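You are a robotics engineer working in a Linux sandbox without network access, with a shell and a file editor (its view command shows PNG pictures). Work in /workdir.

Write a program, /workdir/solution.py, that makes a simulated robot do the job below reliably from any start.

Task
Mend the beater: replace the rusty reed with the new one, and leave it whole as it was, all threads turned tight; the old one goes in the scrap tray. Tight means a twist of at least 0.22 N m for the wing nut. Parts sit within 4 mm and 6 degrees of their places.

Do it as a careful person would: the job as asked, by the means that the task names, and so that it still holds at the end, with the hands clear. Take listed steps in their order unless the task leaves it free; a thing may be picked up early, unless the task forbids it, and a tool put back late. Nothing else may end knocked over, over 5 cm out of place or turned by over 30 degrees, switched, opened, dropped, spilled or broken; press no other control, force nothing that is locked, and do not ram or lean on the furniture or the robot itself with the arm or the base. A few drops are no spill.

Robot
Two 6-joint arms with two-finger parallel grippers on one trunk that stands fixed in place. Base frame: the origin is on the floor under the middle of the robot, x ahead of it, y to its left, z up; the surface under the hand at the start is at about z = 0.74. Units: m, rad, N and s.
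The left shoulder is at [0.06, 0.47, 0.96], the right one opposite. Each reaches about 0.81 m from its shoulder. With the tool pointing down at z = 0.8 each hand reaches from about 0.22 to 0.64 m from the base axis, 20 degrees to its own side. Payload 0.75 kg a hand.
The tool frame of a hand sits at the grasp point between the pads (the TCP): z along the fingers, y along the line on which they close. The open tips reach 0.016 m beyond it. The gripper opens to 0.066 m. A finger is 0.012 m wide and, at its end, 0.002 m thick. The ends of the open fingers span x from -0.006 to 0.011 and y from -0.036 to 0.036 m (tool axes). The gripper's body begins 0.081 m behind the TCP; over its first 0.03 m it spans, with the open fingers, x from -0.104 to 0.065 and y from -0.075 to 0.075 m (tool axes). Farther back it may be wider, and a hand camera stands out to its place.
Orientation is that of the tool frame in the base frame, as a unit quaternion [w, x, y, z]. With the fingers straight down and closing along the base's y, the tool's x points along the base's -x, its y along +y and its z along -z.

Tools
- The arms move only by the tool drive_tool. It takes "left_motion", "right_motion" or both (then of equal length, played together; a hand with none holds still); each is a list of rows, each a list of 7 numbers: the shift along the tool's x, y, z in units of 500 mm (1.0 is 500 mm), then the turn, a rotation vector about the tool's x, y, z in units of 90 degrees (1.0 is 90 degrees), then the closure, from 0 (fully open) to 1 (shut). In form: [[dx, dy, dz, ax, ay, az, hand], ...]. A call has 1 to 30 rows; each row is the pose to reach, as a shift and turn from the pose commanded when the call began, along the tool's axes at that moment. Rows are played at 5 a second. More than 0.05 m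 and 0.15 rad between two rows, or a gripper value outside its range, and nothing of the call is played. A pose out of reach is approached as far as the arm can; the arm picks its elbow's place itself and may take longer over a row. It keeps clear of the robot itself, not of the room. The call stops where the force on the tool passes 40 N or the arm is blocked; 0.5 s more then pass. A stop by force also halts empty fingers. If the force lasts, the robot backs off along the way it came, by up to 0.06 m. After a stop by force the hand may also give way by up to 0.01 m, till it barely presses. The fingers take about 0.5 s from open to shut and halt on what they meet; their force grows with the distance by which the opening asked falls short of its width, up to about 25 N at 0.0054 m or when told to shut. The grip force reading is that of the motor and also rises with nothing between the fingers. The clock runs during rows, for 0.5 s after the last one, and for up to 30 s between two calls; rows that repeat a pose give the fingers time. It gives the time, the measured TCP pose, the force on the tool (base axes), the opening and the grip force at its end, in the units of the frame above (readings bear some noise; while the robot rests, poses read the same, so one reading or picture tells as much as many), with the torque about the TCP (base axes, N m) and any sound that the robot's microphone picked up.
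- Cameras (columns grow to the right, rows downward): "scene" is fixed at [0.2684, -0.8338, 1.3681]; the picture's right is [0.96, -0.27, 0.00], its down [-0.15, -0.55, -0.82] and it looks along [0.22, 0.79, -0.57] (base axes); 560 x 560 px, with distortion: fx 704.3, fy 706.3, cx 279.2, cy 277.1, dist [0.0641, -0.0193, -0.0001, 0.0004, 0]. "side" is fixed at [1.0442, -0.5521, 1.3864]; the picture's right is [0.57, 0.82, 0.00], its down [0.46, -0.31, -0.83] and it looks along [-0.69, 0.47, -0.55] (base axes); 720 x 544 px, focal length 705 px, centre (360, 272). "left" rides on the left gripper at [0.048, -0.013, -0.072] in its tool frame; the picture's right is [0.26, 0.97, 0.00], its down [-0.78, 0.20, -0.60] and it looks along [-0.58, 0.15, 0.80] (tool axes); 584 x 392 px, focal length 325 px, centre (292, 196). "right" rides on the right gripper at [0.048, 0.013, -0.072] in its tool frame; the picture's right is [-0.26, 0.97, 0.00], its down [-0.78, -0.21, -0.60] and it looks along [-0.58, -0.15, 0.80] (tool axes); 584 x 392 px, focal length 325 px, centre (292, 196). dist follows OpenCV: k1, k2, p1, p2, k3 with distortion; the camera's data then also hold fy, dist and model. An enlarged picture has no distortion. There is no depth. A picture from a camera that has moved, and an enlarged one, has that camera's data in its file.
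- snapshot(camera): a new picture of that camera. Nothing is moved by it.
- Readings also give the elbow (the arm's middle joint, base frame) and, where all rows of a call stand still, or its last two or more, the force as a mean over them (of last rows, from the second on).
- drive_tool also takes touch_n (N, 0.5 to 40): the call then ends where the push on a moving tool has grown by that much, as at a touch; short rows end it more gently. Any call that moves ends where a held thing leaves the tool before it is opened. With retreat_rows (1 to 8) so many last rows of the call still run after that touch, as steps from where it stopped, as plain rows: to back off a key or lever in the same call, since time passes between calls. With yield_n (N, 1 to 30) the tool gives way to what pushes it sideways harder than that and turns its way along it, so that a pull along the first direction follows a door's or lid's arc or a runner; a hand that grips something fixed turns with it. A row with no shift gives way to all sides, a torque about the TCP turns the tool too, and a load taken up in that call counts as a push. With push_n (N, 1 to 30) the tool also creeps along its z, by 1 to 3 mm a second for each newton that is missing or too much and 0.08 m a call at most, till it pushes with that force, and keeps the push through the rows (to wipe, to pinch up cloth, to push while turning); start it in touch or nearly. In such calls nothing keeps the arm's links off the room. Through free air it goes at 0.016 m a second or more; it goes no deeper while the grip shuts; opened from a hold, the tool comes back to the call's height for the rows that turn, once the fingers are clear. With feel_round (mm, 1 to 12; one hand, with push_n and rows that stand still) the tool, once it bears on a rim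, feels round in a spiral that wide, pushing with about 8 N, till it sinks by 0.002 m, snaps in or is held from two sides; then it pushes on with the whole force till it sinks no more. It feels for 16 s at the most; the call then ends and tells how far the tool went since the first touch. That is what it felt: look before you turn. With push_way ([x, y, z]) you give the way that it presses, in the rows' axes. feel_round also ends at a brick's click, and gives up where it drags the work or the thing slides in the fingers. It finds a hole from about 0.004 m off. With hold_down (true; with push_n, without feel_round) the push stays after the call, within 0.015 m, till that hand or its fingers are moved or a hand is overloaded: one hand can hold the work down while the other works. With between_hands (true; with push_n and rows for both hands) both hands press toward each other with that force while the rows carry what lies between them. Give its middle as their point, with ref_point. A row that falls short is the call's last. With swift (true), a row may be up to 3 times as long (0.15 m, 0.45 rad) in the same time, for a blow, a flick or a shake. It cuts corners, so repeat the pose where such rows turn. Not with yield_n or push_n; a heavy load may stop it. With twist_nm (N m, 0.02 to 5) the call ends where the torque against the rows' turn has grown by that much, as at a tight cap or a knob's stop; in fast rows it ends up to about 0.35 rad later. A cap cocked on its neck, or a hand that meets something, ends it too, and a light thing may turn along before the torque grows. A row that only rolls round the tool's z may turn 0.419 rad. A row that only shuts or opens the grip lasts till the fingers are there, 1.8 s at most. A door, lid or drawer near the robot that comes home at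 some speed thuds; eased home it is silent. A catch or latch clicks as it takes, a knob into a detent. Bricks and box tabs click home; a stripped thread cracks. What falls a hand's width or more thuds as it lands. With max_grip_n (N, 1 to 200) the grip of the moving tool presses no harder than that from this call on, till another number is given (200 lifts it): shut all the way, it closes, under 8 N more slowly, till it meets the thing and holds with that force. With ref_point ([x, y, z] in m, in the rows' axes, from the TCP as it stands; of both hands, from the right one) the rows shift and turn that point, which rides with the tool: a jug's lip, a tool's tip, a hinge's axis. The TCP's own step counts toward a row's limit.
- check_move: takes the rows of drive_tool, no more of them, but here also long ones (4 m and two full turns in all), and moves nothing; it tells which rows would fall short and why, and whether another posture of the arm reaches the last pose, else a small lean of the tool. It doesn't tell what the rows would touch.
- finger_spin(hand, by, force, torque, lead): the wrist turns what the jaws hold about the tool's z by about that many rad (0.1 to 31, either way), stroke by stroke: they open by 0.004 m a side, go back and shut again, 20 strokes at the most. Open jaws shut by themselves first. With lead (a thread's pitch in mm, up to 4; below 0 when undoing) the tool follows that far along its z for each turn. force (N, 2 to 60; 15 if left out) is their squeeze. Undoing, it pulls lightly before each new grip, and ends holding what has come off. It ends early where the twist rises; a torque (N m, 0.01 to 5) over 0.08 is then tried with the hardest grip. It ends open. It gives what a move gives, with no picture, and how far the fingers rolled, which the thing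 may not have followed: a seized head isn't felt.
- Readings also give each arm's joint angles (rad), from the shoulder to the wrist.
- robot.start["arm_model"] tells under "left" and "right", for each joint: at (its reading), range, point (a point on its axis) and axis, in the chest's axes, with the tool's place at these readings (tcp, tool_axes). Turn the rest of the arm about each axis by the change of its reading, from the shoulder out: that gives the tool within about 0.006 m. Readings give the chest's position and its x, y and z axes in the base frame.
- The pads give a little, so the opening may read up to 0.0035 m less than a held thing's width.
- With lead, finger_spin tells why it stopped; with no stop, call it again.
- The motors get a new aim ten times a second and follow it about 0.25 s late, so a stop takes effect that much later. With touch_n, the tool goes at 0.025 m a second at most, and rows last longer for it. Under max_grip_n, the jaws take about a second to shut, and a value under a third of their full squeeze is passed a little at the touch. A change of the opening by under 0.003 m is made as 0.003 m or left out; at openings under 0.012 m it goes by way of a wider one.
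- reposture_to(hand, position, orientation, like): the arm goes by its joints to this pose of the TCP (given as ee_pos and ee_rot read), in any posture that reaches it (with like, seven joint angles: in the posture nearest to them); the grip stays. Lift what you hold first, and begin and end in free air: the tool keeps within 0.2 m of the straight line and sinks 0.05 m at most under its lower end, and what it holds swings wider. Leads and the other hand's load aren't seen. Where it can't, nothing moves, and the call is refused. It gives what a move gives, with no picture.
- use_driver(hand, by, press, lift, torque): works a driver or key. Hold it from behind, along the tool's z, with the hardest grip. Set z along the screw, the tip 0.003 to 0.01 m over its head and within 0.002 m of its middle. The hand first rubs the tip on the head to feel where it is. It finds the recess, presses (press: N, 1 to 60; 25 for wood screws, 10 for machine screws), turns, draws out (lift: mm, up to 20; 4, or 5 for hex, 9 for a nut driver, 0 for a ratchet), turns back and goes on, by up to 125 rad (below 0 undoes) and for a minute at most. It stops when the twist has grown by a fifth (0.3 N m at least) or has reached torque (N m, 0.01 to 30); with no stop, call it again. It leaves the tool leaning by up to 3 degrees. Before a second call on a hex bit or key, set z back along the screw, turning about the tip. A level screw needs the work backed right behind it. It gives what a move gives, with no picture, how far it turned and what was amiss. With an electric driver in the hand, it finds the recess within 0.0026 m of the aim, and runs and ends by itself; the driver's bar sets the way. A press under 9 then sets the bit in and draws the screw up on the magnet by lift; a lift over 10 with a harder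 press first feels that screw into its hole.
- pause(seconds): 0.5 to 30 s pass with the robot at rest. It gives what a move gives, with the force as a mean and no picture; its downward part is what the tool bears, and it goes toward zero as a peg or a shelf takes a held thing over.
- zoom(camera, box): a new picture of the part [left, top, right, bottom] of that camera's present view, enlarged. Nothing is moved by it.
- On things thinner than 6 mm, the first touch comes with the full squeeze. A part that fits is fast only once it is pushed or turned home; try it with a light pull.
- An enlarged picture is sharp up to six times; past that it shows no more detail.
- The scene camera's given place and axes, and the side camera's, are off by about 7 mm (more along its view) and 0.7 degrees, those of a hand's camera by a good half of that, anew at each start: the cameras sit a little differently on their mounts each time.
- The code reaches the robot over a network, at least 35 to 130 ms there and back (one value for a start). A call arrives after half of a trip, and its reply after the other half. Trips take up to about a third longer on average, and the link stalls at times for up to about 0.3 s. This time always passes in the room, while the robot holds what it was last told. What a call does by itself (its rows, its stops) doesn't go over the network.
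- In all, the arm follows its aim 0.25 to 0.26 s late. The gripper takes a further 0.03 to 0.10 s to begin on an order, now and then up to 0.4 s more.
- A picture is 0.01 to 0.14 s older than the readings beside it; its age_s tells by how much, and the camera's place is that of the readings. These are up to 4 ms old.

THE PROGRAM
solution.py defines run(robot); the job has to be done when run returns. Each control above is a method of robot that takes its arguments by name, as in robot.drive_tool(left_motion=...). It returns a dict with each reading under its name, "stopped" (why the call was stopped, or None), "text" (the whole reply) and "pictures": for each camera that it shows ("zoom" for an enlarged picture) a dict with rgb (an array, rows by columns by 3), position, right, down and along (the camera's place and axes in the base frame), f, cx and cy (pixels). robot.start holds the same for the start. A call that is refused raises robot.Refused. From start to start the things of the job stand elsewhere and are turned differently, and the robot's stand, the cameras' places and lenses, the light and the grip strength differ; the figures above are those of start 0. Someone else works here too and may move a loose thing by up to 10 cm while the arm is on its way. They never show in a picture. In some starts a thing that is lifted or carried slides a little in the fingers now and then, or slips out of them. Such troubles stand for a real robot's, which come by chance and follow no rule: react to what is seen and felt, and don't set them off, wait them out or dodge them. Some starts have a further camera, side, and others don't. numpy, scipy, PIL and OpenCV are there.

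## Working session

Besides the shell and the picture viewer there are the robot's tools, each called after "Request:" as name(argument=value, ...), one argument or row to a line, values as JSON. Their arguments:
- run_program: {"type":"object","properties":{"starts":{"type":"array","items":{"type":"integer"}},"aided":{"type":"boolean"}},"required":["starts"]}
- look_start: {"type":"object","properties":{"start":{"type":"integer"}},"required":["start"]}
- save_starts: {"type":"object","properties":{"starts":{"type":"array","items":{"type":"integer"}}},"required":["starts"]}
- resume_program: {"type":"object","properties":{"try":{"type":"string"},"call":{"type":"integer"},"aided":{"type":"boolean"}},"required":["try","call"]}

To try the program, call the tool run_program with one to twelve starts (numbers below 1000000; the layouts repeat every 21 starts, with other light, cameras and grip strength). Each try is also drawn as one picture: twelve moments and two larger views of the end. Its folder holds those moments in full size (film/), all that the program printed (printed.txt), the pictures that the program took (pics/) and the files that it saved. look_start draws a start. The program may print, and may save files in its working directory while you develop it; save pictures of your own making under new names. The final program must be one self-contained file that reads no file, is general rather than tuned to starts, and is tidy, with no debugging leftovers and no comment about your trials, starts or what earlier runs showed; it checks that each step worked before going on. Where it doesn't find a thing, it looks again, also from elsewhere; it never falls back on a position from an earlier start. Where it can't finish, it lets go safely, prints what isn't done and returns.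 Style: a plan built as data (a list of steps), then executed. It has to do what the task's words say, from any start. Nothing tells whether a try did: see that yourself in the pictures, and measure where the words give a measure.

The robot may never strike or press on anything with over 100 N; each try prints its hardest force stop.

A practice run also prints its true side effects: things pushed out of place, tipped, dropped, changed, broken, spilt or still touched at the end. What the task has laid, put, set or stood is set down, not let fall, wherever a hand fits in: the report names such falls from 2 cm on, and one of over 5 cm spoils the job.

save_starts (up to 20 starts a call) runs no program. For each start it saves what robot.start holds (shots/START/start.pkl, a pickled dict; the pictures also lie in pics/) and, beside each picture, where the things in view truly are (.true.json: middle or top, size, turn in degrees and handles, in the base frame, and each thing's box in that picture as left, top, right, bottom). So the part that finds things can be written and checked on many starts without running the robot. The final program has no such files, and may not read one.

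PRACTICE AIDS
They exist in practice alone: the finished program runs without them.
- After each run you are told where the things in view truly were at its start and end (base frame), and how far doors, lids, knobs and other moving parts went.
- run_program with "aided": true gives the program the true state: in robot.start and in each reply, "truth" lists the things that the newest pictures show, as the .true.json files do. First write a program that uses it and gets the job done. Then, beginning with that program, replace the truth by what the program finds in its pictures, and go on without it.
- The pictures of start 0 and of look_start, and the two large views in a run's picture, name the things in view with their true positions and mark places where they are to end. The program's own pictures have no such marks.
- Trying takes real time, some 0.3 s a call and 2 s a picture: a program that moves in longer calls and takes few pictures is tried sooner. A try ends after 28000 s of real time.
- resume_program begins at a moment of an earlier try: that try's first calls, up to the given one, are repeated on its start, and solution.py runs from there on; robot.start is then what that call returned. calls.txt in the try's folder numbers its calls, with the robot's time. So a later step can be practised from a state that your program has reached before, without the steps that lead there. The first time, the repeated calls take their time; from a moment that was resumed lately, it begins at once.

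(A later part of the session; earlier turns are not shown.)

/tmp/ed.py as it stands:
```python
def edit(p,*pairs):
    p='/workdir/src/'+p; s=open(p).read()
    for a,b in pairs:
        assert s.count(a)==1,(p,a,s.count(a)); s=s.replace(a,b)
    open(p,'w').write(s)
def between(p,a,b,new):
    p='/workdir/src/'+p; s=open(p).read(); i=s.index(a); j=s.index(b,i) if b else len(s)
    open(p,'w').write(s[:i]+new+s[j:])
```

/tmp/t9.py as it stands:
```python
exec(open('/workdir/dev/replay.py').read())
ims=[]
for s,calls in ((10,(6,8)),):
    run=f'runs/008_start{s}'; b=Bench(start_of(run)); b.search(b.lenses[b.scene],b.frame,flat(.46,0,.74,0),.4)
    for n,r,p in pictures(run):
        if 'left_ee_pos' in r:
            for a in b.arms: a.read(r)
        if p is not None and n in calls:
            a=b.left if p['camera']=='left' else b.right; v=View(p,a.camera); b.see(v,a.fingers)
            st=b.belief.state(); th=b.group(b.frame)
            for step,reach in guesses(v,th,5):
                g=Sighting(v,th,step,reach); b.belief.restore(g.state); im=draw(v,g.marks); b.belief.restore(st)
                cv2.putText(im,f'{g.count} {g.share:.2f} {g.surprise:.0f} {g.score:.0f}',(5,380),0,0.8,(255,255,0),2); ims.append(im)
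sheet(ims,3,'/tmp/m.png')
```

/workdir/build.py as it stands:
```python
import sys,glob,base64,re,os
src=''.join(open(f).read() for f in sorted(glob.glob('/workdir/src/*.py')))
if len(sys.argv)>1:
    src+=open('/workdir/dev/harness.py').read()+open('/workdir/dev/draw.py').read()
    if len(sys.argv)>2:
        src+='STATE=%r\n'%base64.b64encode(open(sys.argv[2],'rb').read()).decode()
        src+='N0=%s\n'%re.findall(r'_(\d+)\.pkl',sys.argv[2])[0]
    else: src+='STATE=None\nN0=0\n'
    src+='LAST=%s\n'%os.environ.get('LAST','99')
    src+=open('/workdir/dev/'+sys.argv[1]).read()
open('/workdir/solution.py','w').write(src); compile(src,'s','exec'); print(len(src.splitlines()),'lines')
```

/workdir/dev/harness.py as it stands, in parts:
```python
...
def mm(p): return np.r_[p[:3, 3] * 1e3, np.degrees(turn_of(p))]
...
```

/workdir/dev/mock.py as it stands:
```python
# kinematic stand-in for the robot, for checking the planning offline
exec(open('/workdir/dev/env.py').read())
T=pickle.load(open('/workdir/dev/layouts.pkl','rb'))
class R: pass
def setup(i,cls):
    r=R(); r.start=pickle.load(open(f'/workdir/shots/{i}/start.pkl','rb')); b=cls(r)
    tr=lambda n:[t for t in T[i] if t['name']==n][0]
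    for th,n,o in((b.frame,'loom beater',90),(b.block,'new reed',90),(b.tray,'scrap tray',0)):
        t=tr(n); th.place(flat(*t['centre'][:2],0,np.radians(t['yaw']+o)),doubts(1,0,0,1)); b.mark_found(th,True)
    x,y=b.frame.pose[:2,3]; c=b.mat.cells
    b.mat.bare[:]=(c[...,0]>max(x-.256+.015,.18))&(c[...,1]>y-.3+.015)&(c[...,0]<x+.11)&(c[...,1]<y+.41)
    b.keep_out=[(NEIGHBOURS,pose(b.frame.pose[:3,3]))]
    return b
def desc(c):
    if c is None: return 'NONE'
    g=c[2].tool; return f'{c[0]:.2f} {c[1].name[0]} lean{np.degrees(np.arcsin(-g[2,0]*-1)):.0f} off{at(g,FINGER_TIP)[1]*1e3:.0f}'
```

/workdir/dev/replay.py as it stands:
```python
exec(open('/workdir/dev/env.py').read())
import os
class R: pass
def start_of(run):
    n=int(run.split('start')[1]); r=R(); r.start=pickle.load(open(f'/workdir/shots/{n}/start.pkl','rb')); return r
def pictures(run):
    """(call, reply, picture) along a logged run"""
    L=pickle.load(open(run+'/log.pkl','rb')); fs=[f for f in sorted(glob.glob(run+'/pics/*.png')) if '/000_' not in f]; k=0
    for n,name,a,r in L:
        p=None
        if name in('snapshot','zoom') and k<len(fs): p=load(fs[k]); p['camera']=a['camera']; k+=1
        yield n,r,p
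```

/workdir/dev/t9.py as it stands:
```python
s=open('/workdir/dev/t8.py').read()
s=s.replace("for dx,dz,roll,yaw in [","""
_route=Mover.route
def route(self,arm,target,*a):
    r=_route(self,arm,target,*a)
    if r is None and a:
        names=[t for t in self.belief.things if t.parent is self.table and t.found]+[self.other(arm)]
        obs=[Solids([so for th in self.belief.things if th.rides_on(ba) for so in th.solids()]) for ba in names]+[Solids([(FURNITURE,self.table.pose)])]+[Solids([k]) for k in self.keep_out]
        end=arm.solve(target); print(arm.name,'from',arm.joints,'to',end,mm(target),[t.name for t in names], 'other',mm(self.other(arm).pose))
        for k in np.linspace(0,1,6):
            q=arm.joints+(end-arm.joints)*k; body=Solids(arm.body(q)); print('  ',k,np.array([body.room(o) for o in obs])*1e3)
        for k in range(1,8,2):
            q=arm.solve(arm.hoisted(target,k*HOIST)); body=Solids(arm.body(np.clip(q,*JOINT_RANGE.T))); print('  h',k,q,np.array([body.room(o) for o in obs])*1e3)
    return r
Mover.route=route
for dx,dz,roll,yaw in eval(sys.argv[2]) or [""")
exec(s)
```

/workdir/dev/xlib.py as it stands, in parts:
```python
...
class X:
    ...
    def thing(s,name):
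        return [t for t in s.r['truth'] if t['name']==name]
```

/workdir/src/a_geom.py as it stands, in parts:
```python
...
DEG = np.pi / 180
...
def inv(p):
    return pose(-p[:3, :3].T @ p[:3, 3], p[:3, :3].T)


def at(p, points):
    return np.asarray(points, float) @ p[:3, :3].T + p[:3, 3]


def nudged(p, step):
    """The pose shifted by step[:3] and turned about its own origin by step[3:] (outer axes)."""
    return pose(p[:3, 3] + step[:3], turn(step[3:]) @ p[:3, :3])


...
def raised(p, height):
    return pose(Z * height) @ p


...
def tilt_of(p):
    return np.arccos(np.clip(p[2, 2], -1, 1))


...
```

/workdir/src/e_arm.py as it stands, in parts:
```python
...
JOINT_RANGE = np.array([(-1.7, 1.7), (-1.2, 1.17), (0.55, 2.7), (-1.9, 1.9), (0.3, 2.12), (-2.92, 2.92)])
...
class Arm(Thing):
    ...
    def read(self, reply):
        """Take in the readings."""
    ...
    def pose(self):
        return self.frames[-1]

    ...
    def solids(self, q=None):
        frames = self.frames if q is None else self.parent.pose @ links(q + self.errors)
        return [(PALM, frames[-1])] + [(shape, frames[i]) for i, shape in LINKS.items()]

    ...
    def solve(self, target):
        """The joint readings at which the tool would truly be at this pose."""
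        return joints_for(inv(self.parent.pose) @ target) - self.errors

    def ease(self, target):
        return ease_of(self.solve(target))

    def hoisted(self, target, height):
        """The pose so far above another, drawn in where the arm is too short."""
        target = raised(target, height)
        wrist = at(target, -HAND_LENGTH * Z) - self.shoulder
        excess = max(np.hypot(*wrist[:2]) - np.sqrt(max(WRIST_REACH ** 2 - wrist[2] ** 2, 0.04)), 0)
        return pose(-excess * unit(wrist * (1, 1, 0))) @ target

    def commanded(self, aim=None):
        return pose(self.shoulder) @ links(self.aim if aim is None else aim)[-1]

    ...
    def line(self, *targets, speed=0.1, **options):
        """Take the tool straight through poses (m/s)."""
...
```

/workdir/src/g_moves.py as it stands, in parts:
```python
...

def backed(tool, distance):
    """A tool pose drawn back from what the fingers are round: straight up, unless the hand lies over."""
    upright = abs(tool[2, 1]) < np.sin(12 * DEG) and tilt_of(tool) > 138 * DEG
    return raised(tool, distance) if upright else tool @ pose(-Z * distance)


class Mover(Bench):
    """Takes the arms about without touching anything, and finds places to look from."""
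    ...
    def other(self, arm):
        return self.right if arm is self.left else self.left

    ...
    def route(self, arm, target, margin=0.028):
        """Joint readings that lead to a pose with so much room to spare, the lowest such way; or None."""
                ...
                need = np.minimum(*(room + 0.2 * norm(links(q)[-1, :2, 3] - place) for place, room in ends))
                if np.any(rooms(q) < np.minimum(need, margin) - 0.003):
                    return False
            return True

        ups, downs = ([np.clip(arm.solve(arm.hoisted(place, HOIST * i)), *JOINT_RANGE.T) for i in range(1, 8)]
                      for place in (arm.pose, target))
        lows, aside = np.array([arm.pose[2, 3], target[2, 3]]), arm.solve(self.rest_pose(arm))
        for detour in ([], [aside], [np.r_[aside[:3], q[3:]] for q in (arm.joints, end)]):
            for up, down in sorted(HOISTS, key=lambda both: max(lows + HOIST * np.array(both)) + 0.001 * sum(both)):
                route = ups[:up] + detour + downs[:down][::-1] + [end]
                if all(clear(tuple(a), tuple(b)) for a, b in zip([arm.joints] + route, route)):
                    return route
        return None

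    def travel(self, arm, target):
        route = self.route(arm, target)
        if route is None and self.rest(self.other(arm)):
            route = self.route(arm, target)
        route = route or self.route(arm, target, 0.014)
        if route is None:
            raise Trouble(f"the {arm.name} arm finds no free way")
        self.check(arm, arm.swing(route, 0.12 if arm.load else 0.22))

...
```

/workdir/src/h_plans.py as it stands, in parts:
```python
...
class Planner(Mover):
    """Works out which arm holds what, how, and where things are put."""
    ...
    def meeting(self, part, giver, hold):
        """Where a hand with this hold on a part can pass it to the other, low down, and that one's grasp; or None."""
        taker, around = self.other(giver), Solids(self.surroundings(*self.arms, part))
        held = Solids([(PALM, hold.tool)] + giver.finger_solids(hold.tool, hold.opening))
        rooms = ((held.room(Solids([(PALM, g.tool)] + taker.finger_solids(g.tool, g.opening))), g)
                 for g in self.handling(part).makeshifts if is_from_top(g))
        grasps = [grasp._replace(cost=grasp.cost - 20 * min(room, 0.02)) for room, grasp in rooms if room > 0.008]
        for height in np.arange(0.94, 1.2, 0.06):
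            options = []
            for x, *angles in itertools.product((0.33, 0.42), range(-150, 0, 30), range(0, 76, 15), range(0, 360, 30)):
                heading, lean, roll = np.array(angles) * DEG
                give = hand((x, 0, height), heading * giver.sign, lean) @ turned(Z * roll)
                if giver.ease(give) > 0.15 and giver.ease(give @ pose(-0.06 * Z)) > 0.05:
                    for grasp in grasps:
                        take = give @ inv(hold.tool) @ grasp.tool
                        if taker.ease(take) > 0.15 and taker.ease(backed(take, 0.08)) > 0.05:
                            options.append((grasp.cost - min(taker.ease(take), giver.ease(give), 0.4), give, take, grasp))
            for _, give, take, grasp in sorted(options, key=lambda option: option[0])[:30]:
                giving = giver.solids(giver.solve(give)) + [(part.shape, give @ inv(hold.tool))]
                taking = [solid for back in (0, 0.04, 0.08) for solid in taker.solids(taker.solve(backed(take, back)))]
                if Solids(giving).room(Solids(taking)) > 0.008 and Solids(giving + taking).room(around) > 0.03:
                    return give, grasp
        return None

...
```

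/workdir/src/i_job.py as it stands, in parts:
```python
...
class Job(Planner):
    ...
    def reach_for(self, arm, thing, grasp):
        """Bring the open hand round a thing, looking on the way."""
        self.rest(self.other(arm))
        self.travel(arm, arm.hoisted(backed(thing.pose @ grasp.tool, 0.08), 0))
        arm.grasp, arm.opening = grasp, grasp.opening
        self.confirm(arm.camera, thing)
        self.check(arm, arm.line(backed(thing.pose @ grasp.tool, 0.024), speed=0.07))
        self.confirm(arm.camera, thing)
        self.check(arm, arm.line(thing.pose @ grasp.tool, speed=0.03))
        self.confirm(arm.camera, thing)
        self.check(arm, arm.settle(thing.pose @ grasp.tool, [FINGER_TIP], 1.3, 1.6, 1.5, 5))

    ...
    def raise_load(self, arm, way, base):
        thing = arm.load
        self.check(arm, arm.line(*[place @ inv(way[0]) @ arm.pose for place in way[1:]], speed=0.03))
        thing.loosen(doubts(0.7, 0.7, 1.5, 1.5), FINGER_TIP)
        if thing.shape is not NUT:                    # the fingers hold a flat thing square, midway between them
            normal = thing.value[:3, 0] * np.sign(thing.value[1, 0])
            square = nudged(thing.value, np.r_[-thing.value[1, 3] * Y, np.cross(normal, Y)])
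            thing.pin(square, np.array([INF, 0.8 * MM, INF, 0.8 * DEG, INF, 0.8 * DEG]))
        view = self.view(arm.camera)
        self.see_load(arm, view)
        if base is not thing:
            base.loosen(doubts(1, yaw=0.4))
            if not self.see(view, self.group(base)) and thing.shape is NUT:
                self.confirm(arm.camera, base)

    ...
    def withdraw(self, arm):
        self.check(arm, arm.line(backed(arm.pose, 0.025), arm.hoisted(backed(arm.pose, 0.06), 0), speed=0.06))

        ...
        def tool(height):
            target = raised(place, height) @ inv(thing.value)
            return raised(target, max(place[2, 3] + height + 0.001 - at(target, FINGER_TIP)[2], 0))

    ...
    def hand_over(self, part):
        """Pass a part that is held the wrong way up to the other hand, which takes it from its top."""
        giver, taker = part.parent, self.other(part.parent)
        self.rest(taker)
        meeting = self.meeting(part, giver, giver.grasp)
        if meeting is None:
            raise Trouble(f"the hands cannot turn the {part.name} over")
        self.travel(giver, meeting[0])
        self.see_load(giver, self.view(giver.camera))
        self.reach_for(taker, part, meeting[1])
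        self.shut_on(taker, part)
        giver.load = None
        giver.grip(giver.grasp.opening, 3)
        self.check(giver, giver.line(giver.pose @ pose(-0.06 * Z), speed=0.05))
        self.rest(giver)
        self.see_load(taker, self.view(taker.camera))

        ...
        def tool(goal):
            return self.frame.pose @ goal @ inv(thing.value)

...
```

```bash
cd /workdir; export OMP_NUM_THREADS=1 OPENBLAS_NUM_THREADS=1; python - <<'EOF'
exec(open('/tmp/ed.py').read())
edit('g_moves.py',
('''        for detour in ([], [aside], [np.r_[aside[:3], q[3:]] for q in (arm.joints, end)]):
''','''        head_on = np.clip(arm.solve(arm.hoisted(target @ pose(-0.1 * Z), 0)), *JOINT_RANGE.T)
        for detour in ([], [aside], [head_on], [np.r_[aside[:3], q[3:]] for q in (arm.joints, end)]):
'''),
('self.route(arm, target, 0.014)','self.route(arm, target, 0.012)'),
('''def backed(tool, distance):
    """A tool pose drawn back from what the fingers are round: straight up, unless the hand lies over."""
    upright = abs(tool[2, 1]) < np.sin(12 * DEG) and tilt_of(tool) > 138 * DEG
    return raised(tool, distance) if upright else tool @ pose(-Z * distance)


''',''))
edit('e_arm.py',
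('''    def commanded(self, aim=None):''','''    def backed(self, tool, distance):
        """A tool pose drawn back from what the fingers are round: up, unless the hand lies over."""
        upright = abs(tool[2, 1]) < np.sin(12 * DEG) and tilt_of(tool) > 138 * DEG
        back = raised(tool, distance) if upright else tool @ pose(-Z * distance)
        return self.hoisted(back, 0) if distance > 0.03 else back

    def commanded(self, aim=None):'''))
edit('h_plans.py',
('taker.ease(backed(take, 0.08)) > 0.05','taker.ease(taker.backed(take, 0.08)) > 0.08'),
('''                taking = [solid for back in (0, 0.04, 0.08) for solid in taker.solids(taker.solve(backed(take, back)))]
''','''                taking = [solid for by in (0, 0.024, 0.08) for solid in taker.solids(taker.solve(taker.backed(take, by)))]
'''))
edit('i_job.py',
('arm.hoisted(backed(thing.pose @ grasp.tool, 0.08), 0)','arm.backed(thing.pose @ grasp.tool, 0.08)'),
('arm.line(backed(thing.pose @ grasp.tool, 0.024)','arm.line(arm.backed(thing.pose @ grasp.tool, 0.024)'),
('arm.line(backed(arm.pose, 0.025), arm.hoisted(backed(arm.pose, 0.06), 0), speed=0.06)','arm.line(arm.backed(arm.pose, 0.025), arm.backed(arm.pose, 0.06), speed=0.06)'))
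EOF
grep -n "backed" src/*.py | cut -c1-150
python dev/t8.py 3 > /tmp/t8_3.txt 2>&1 & python dev/t8.py 5 > /tmp/t8_5.txt 2>&1; wait; cat /tmp/t8_3.txt /tmp/t8_5.txt
```

```text
src/e_arm.py:144:    def backed(self, tool, distance):
src/h_plans.py:140:                        if taker.ease(take) > 0.15 and taker.ease(taker.backed(take, 0.08)) > 0.08:
src/h_plans.py:144:                taking = [solid for by in (0, 0.024, 0.08) for solid in taker.solids(taker.solve(taker.backed(take, by)))]
src/i_job.py:109:        self.travel(arm, arm.backed(thing.pose @ grasp.tool, 0.08))
src/i_job.py:112:        self.check(arm, arm.line(arm.backed(thing.pose @ grasp.tool, 0.024), speed=0.07))
src/i_job.py:164:        self.check(arm, arm.line(arm.backed(arm.pose, 0.025), arm.backed(arm.pose, 0.06), speed=0.06))
frame [363.    41.33 740.     0.    -0.    -0.03] spot [470.    81.33 740.     0.     0.    14.97]
-0.1 0 180 5 lift:llean0off-17 hand lay | lift:llean-18off0 ok 12s
-0.1 0 90 -5 lift:llean-0off-17 hand the right arm finds no free way remove_cap>take>g>hand_over>reach_for>travel 4s
-0.1 0 -90 0 lift:llean0off-17 hand the right arm finds no free way remove_cap>take>g>hand_over>reach_for>travel 4s
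-0.064 0 0 0 rake lift:llean18off0 lay | lift:llean-18off0 ok 6s
-0.064 0 180 0 rake lift:llean12off17 hand lay | lift:llean-18off0 ok 19s
-0.036 0.016 0 0 rake lift:llean18off0 lay | lift:llean-18off0 ok 7s
-0.056 0.003 -35 0 | lift:llean-0off0 ok 0s
-0.056 0.003 145 0 lift:llean0off-17 hand lay | lift:llean-18off0 ok 13s
-0.13 0 180 25 lift:rlean30off-30 hand lay | lift:llean-18off0 ok 22s
0.09 0 180 0 lift:llean18off17 hand lay the right arm finds no free way remove_cap>g>lay>travel 17s
0.064 0 0 0 rake lift:llean-18off0 lay | lift:llean-18off0 ok 6s
-0.15 0 90 0 lift:llean-0off-17 hand the right arm cannot go straight there remove_cap>take>g>hand_over>reach_for>line 5s
frame [362.78  11.51 740.     0.    -0.    -0.03] spot [260.    11.51 740.     0.     0.    -0.03]
-0.1 0 180 5 lift:llean0off17 hand lay | lift:llean-0off0 ok 13s
-0.1 0 90 -5 lift:llean-0off17 hand the right arm finds no free way remove_cap>take>g>hand_over>reach_for>travel 3s
-0.1 0 -90 0 lift:llean0off17 hand the right arm finds no free way remove_cap>take>g>hand_over>reach_for>travel 3s
-0.064 0 0 0 rake lift:llean-0off0 lay | lift:llean-0off0 ok 6s
-0.064 0 180 0 rake lift:llean0off17 hand lay | lift:llean-0off0 ok 16s
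-0.036 0.016 0 0 rake lift:llean-0off0 lay | lift:llean-0off0 ok 7s
-0.056 0.003 -35 0 | lift:llean-0off0 ok 0s
-0.056 0.003 145 0 lift:llean0off17 hand lay | lift:llean-0off0 ok 13s
-0.13 0 180 25 lift:rlean36off-17 hand lay | lift:llean-6off0 ok 18s
0.09 0 180 0 lift:llean18off17 hand lay | lift:llean-0off0 ok 13s
0.064 0 0 0 rake no hand can get at the cap remove_cap>take>g>rake 3s
-0.15 0 90 0 lift:llean-0off-17 hand the right arm finds no free way remove_cap>take>g>hand_over>reach_for>travel 5s
```

```bash
cd /workdir; export OMP_NUM_THREADS=1 OPENBLAS_NUM_THREADS=1; cat > /tmp/dbg.py <<'EOF'
s=open('/workdir/dev/t9.py').read()
s=s.replace("_route=Mover.route","""_m=Planner.meeting
def meeting(self,part,giver,hold):
    r=_m(self,part,giver,hold)
    if r and part.parent in self.arms:
        t=self.other(giver); take=r[0]@inv(hold.tool)@r[1].tool
        print('meet',mm(r[0]),giver.solve(r[0]),mm(take),t.solve(take),t.solve(t.backed(take,.08)),mm(inv(hold.tool)),mm(part.value))
    return r
Planner.meeting=meeting
_route=Mover.route""")
exec(s)
EOF
python /tmp/dbg.py 3 '[(-0.1,0,90,-5)]' 2>&1 | cut -c1-350 & python /tmp/dbg.py 3 '[(-0.15,0,90,0)]' > /tmp/o2 2>&1; wait; cut -c1-350 /tmp/o2
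```

```text
frame [363.    41.33 740.     0.    -0.    -0.03] spot [470.    81.33 740.     0.     0.    14.97]
meet [ 420.      0.    940.     61.82 -107.07   35.69] [-0.8   0.78  1.04 -0.57  1.15 -1.73] [ 401.18  -14.46  974.19 -128.34   59.49  -97.09] [ 1.26  0.77  1.11 -1.23  1.46 -0.72] [ 1.4   0.75  1.03 -1.19  1.62 -0.76] [ 20.6  -12.     1.9  -69.28 -69.28 -69.28] [ -17.1     0.5    -3.95 -104.26 -105.32  -35.37]
right from [ 0.3  -0.41  1.85  0.07  1.58 -0.57] to [ 1.18  0.82  0.65 -0.67  2.17 -0.58] [ 328.64  -84.69 1008.22  105.27 -110.65   60.44] ['beater', 'left nut', 'right nut', 'reed block', 'scrap tray', 'left'] other [ 420.     -0.    940.     61.82 -107.07   35.69]
   0.0 [40. 40. 40. 40. 40. 40. 40. 40.]
   0.2 [40. 40. 40. 40. 40. 40. 40. 40.]
   0.4 [40. 40. 40. 40. 40. 40. 40. 40.]
   0.6000000000000001 [40. 40. 40. 40. 40. 40. 40. 40.]
   0.8 [40.   40.   40.   40.   40.    1.21 40.   40.  ]
   1.0 [40.   40.   40.   40.   40.    2.81 40.   40.  ]
  h 1 [ 1.18  0.76  0.65 -0.7   2.22 -0.63] [40.   40.   40.   40.   40.    9.73 40.   40.  ]
  h 3 [ 1.18  0.63  0.65 -0.77  2.32 -0.75] [40. 40. 40. 40. 40. 40. 40. 40.]
  h 5 [ 1.18  0.49  0.65 -0.88  2.41 -0.9 ] [40. 40. 40. 40. 40. 40. 40. 40.]
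  h 7 [ 1.18  0.32  0.65 -1.05  2.51 -1.11] [40. 40. 40. 40. 40. 40. 40. 40.]
-0.1 0 90 -5 lift:llean-0off-17 hand the right arm finds no free way remove_cap>take>g>hand_over>reach_for>travel 4s
frame [363.    41.33 740.     0.    -0.    -0.03] spot [470.    81.33 740.     0.     0.    14.97]
meet [330.     0.   940.    94.09 -54.32  41.68] [-0.98  0.4   1.96 -1.47  0.7  -1.61] [ 343.18  -20.68  977.01 -159.78    5.64  -42.81] [ 1.15  0.33  1.51 -0.48  0.9  -1.7 ] [ 1.22  0.19  1.49 -0.46  1.08 -1.71] [ 20.6  -12.    10.4  -69.28 -69.28 -69.28] [  -6.39    0.47    9.93 -103.7  -106.    -36.04]
-0.15 0 90 0 lift:llean-0off-17 hand the right arm cannot go straight there remove_cap>take>g>hand_over>reach_for>line 5s
```

```bash
cd /workdir; export OMP_NUM_THREADS=1 OPENBLAS_NUM_THREADS=1; python - <<'EOF'
exec(open('/tmp/ed.py').read())
edit('i_job.py',
('''            normal = thing.value[:3, 0] * np.sign(thing.value[1, 0])
            square = nudged(thing.value, np.r_[-thing.value[1, 3] * Y, np.cross(normal, Y)])
''','''            normal = max(np.r_[thing.value[:3, :3].T, -thing.value[:3, :3].T], key=lambda axis: axis[1])
            square = nudged(thing.value, np.r_[0, 0, 0, np.cross(normal, Y)])
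            square[1, 3] -= at(square, thing.shape[0].corners)[:, 1].mean()
'''),
('self.meeting(part, giver, giver.grasp)','self.meeting(part, giver, giver.grasp._replace(tool=inv(part.value)))'))
EOF
python dev/t8.py 3 > /tmp/t8_3.txt 2>&1 & python dev/t8.py 5 > /tmp/t8_5.txt 2>&1; wait; cat /tmp/t8_3.txt /tmp/t8_5.txt
```

```text
frame [363.    41.33 740.     0.    -0.    -0.03] spot [470.    81.33 740.     0.     0.    14.97]
-0.1 0 180 5 lift:llean0off-17 hand lay | lift:llean-18off0 ok 13s
-0.1 0 90 -5 lift:llean-0off-17 hand lay | lift:llean-18off0 ok 6s
-0.1 0 -90 0 lift:llean0off-17 hand lay | lift:rlean-24off0 ok 6s
-0.064 0 0 0 rake lift:llean18off0 lay | lift:llean-18off0 ok 6s
-0.064 0 180 0 rake lift:llean12off17 hand lay | lift:llean-18off0 ok 20s
-0.036 0.016 0 0 rake lift:llean18off0 lay | lift:llean-18off0 ok 7s
-0.056 0.003 -35 0 | lift:llean-0off0 ok 0s
-0.056 0.003 145 0 lift:llean0off-17 hand lay | lift:llean-18off0 ok 13s
-0.13 0 180 25 lift:rlean30off-30 hand lay | lift:llean-18off0 ok 22s
0.09 0 180 0 lift:llean18off17 hand lay the right arm finds no free way remove_cap>g>lay>travel 15s
0.064 0 0 0 rake lift:llean-18off0 lay | lift:llean-18off0 ok 5s
-0.15 0 90 0 lift:llean-0off-17 hand lay | lift:llean-18off0 ok 7s
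frame [362.78  11.51 740.     0.    -0.    -0.03] spot [260.    11.51 740.     0.     0.    -0.03]
-0.1 0 180 5 lift:llean0off17 hand lay | lift:llean-0off0 ok 13s
-0.1 0 90 -5 lift:llean-0off17 hand lay | lift:llean-0off0 ok 5s
-0.1 0 -90 0 lift:llean0off17 hand lay | lift:llean-0off0 ok 5s
-0.064 0 0 0 rake lift:llean-0off0 lay | lift:llean-0off0 ok 6s
-0.064 0 180 0 rake lift:llean0off17 hand lay | lift:llean-0off0 ok 16s
-0.036 0.016 0 0 rake lift:llean-0off0 lay | lift:llean-0off0 ok 7s
-0.056 0.003 -35 0 | lift:llean-0off0 ok 0s
-0.056 0.003 145 0 lift:llean0off17 hand lay | lift:llean-0off0 ok 13s
-0.13 0 180 25 lift:rlean36off-17 hand lay | lift:llean-6off0 ok 18s
0.09 0 180 0 lift:llean18off17 hand lay | lift:llean-0off0 ok 12s
0.064 0 0 0 rake no hand can get at the cap remove_cap>take>g>rake 2s
-0.15 0 90 0 lift:llean-0off-17 hand lay | lift:llean-0off0 ok 7s
```

```bash
cd /workdir; export OMP_NUM_THREADS=1 OPENBLAS_NUM_THREADS=1; mkdir -p old/v27; cp src/* old/v27/; python dev/slips.py runs/022_* runs/021_* runs/025* runs/026* 2>&1 | cut -c1-200 | head -60; python dev/t5.py 8 ; python build.py go.py
```

```text
022_start100 grip29 179r ed cap z867-915 d[ 7.  2. 23.] w34>22 tilt6
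022_start101 grip0 
022_start102 grip34 217r w reed z858-944 d[-2.  0. -9.] w7>5 tilt2
022_start104 grip30 
022_start105 grip34 310r w reed z907-875 d[-6. -3. -7.] w6>6 tilt18
022_start108 grip34 214l y reed z937-992 d[10.  3. -1.] w6>6 tilt11; 351r ng nut z898-896 d[ 0.  0. -2.] w38>37 tilt0
022_start110 grip0 
022_start113 grip0 
022_start115 grip34 218l y reed z949-860 d[-16. -15.  -4.] w7>7 tilt9; 235r w reed z857-938 d[ 2.  4. -4.] w7>7 tilt1; 471l ng nut z788-931 d[9. 8. 1.] w37>37 tilt1
022_start116 grip0 
022_start117 grip31 
022_start118 grip34 167l ng nut z927-790 d[-7.  8. -1.] w38>38 tilt1; 205l y reed z938-854 d[ 8. -1. -3.] w7>7 tilt7; 222r w reed z857-944 d[-6.  2.  0.] w7>7 tilt0
021_start1 grip34 
021_start14 grip34 163l ng nut z926-921 d[10. -2.  1.] w37>37 tilt2; 200l y reed z943-858 d[-8.  2.  5.] w9>9 tilt8; 218r w reed z856-945 d[7. 2. 1.] w6>6 tilt0
021_start19 grip34 216l y reed z934-854 d[15. -0.  5.] w7>7 tilt8; 234r w reed z858-942 d[-8. -4.  2.] w7>7 tilt1; 247r w reed z919-923 d[ 1.  1. -6.] w7>5 tilt1
021_start2 grip25 
021_start4 grip32 201l y reed z947-944 d[-11.   3.  -3.] w8>7 tilt19
021_start6 grip34 197l y reed z940-851 d[ 2. -1. -6.] w7>5 tilt18; 215r w reed z856-941 d[-1.  2. -4.] w7>7 tilt0
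021_start7 grip31 111r ng nut z931-933 d[-11.  -2.   0.] w39>39 tilt1; 173l ng nut z928-812 d[ 7. -5. -0.] w39>39 tilt1; 207l y reed z940-1016 d[10. -3.  1.] w7>7 tilt13; 305l ed cap z807-1011 d[-15. 
021_start9 grip25 
025_start105 grip34 108r ng nut z929-932 d[ 3.  0. -1.] w38>37 tilt2; 176l ng nut z757-756 d[-0. -3.  1.] w38>47 tilt0
026_start117 grip31 183l ng nut z924-804 d[-16.  -3.   0.] w37>37 tilt1; 473l ng nut z788-928 d[-13.  -9.  -1.] w38>38 tilt3; 488l ng nut z902-895 d[-0. -1. -1.] w38>37 tilt0
8 [713, 716] ['0.1', '0.0', '2.1', '0.0'] pics 131 [363.  26.  -0.] 0.00 l lean-0 off0 31s
2261 lines
```

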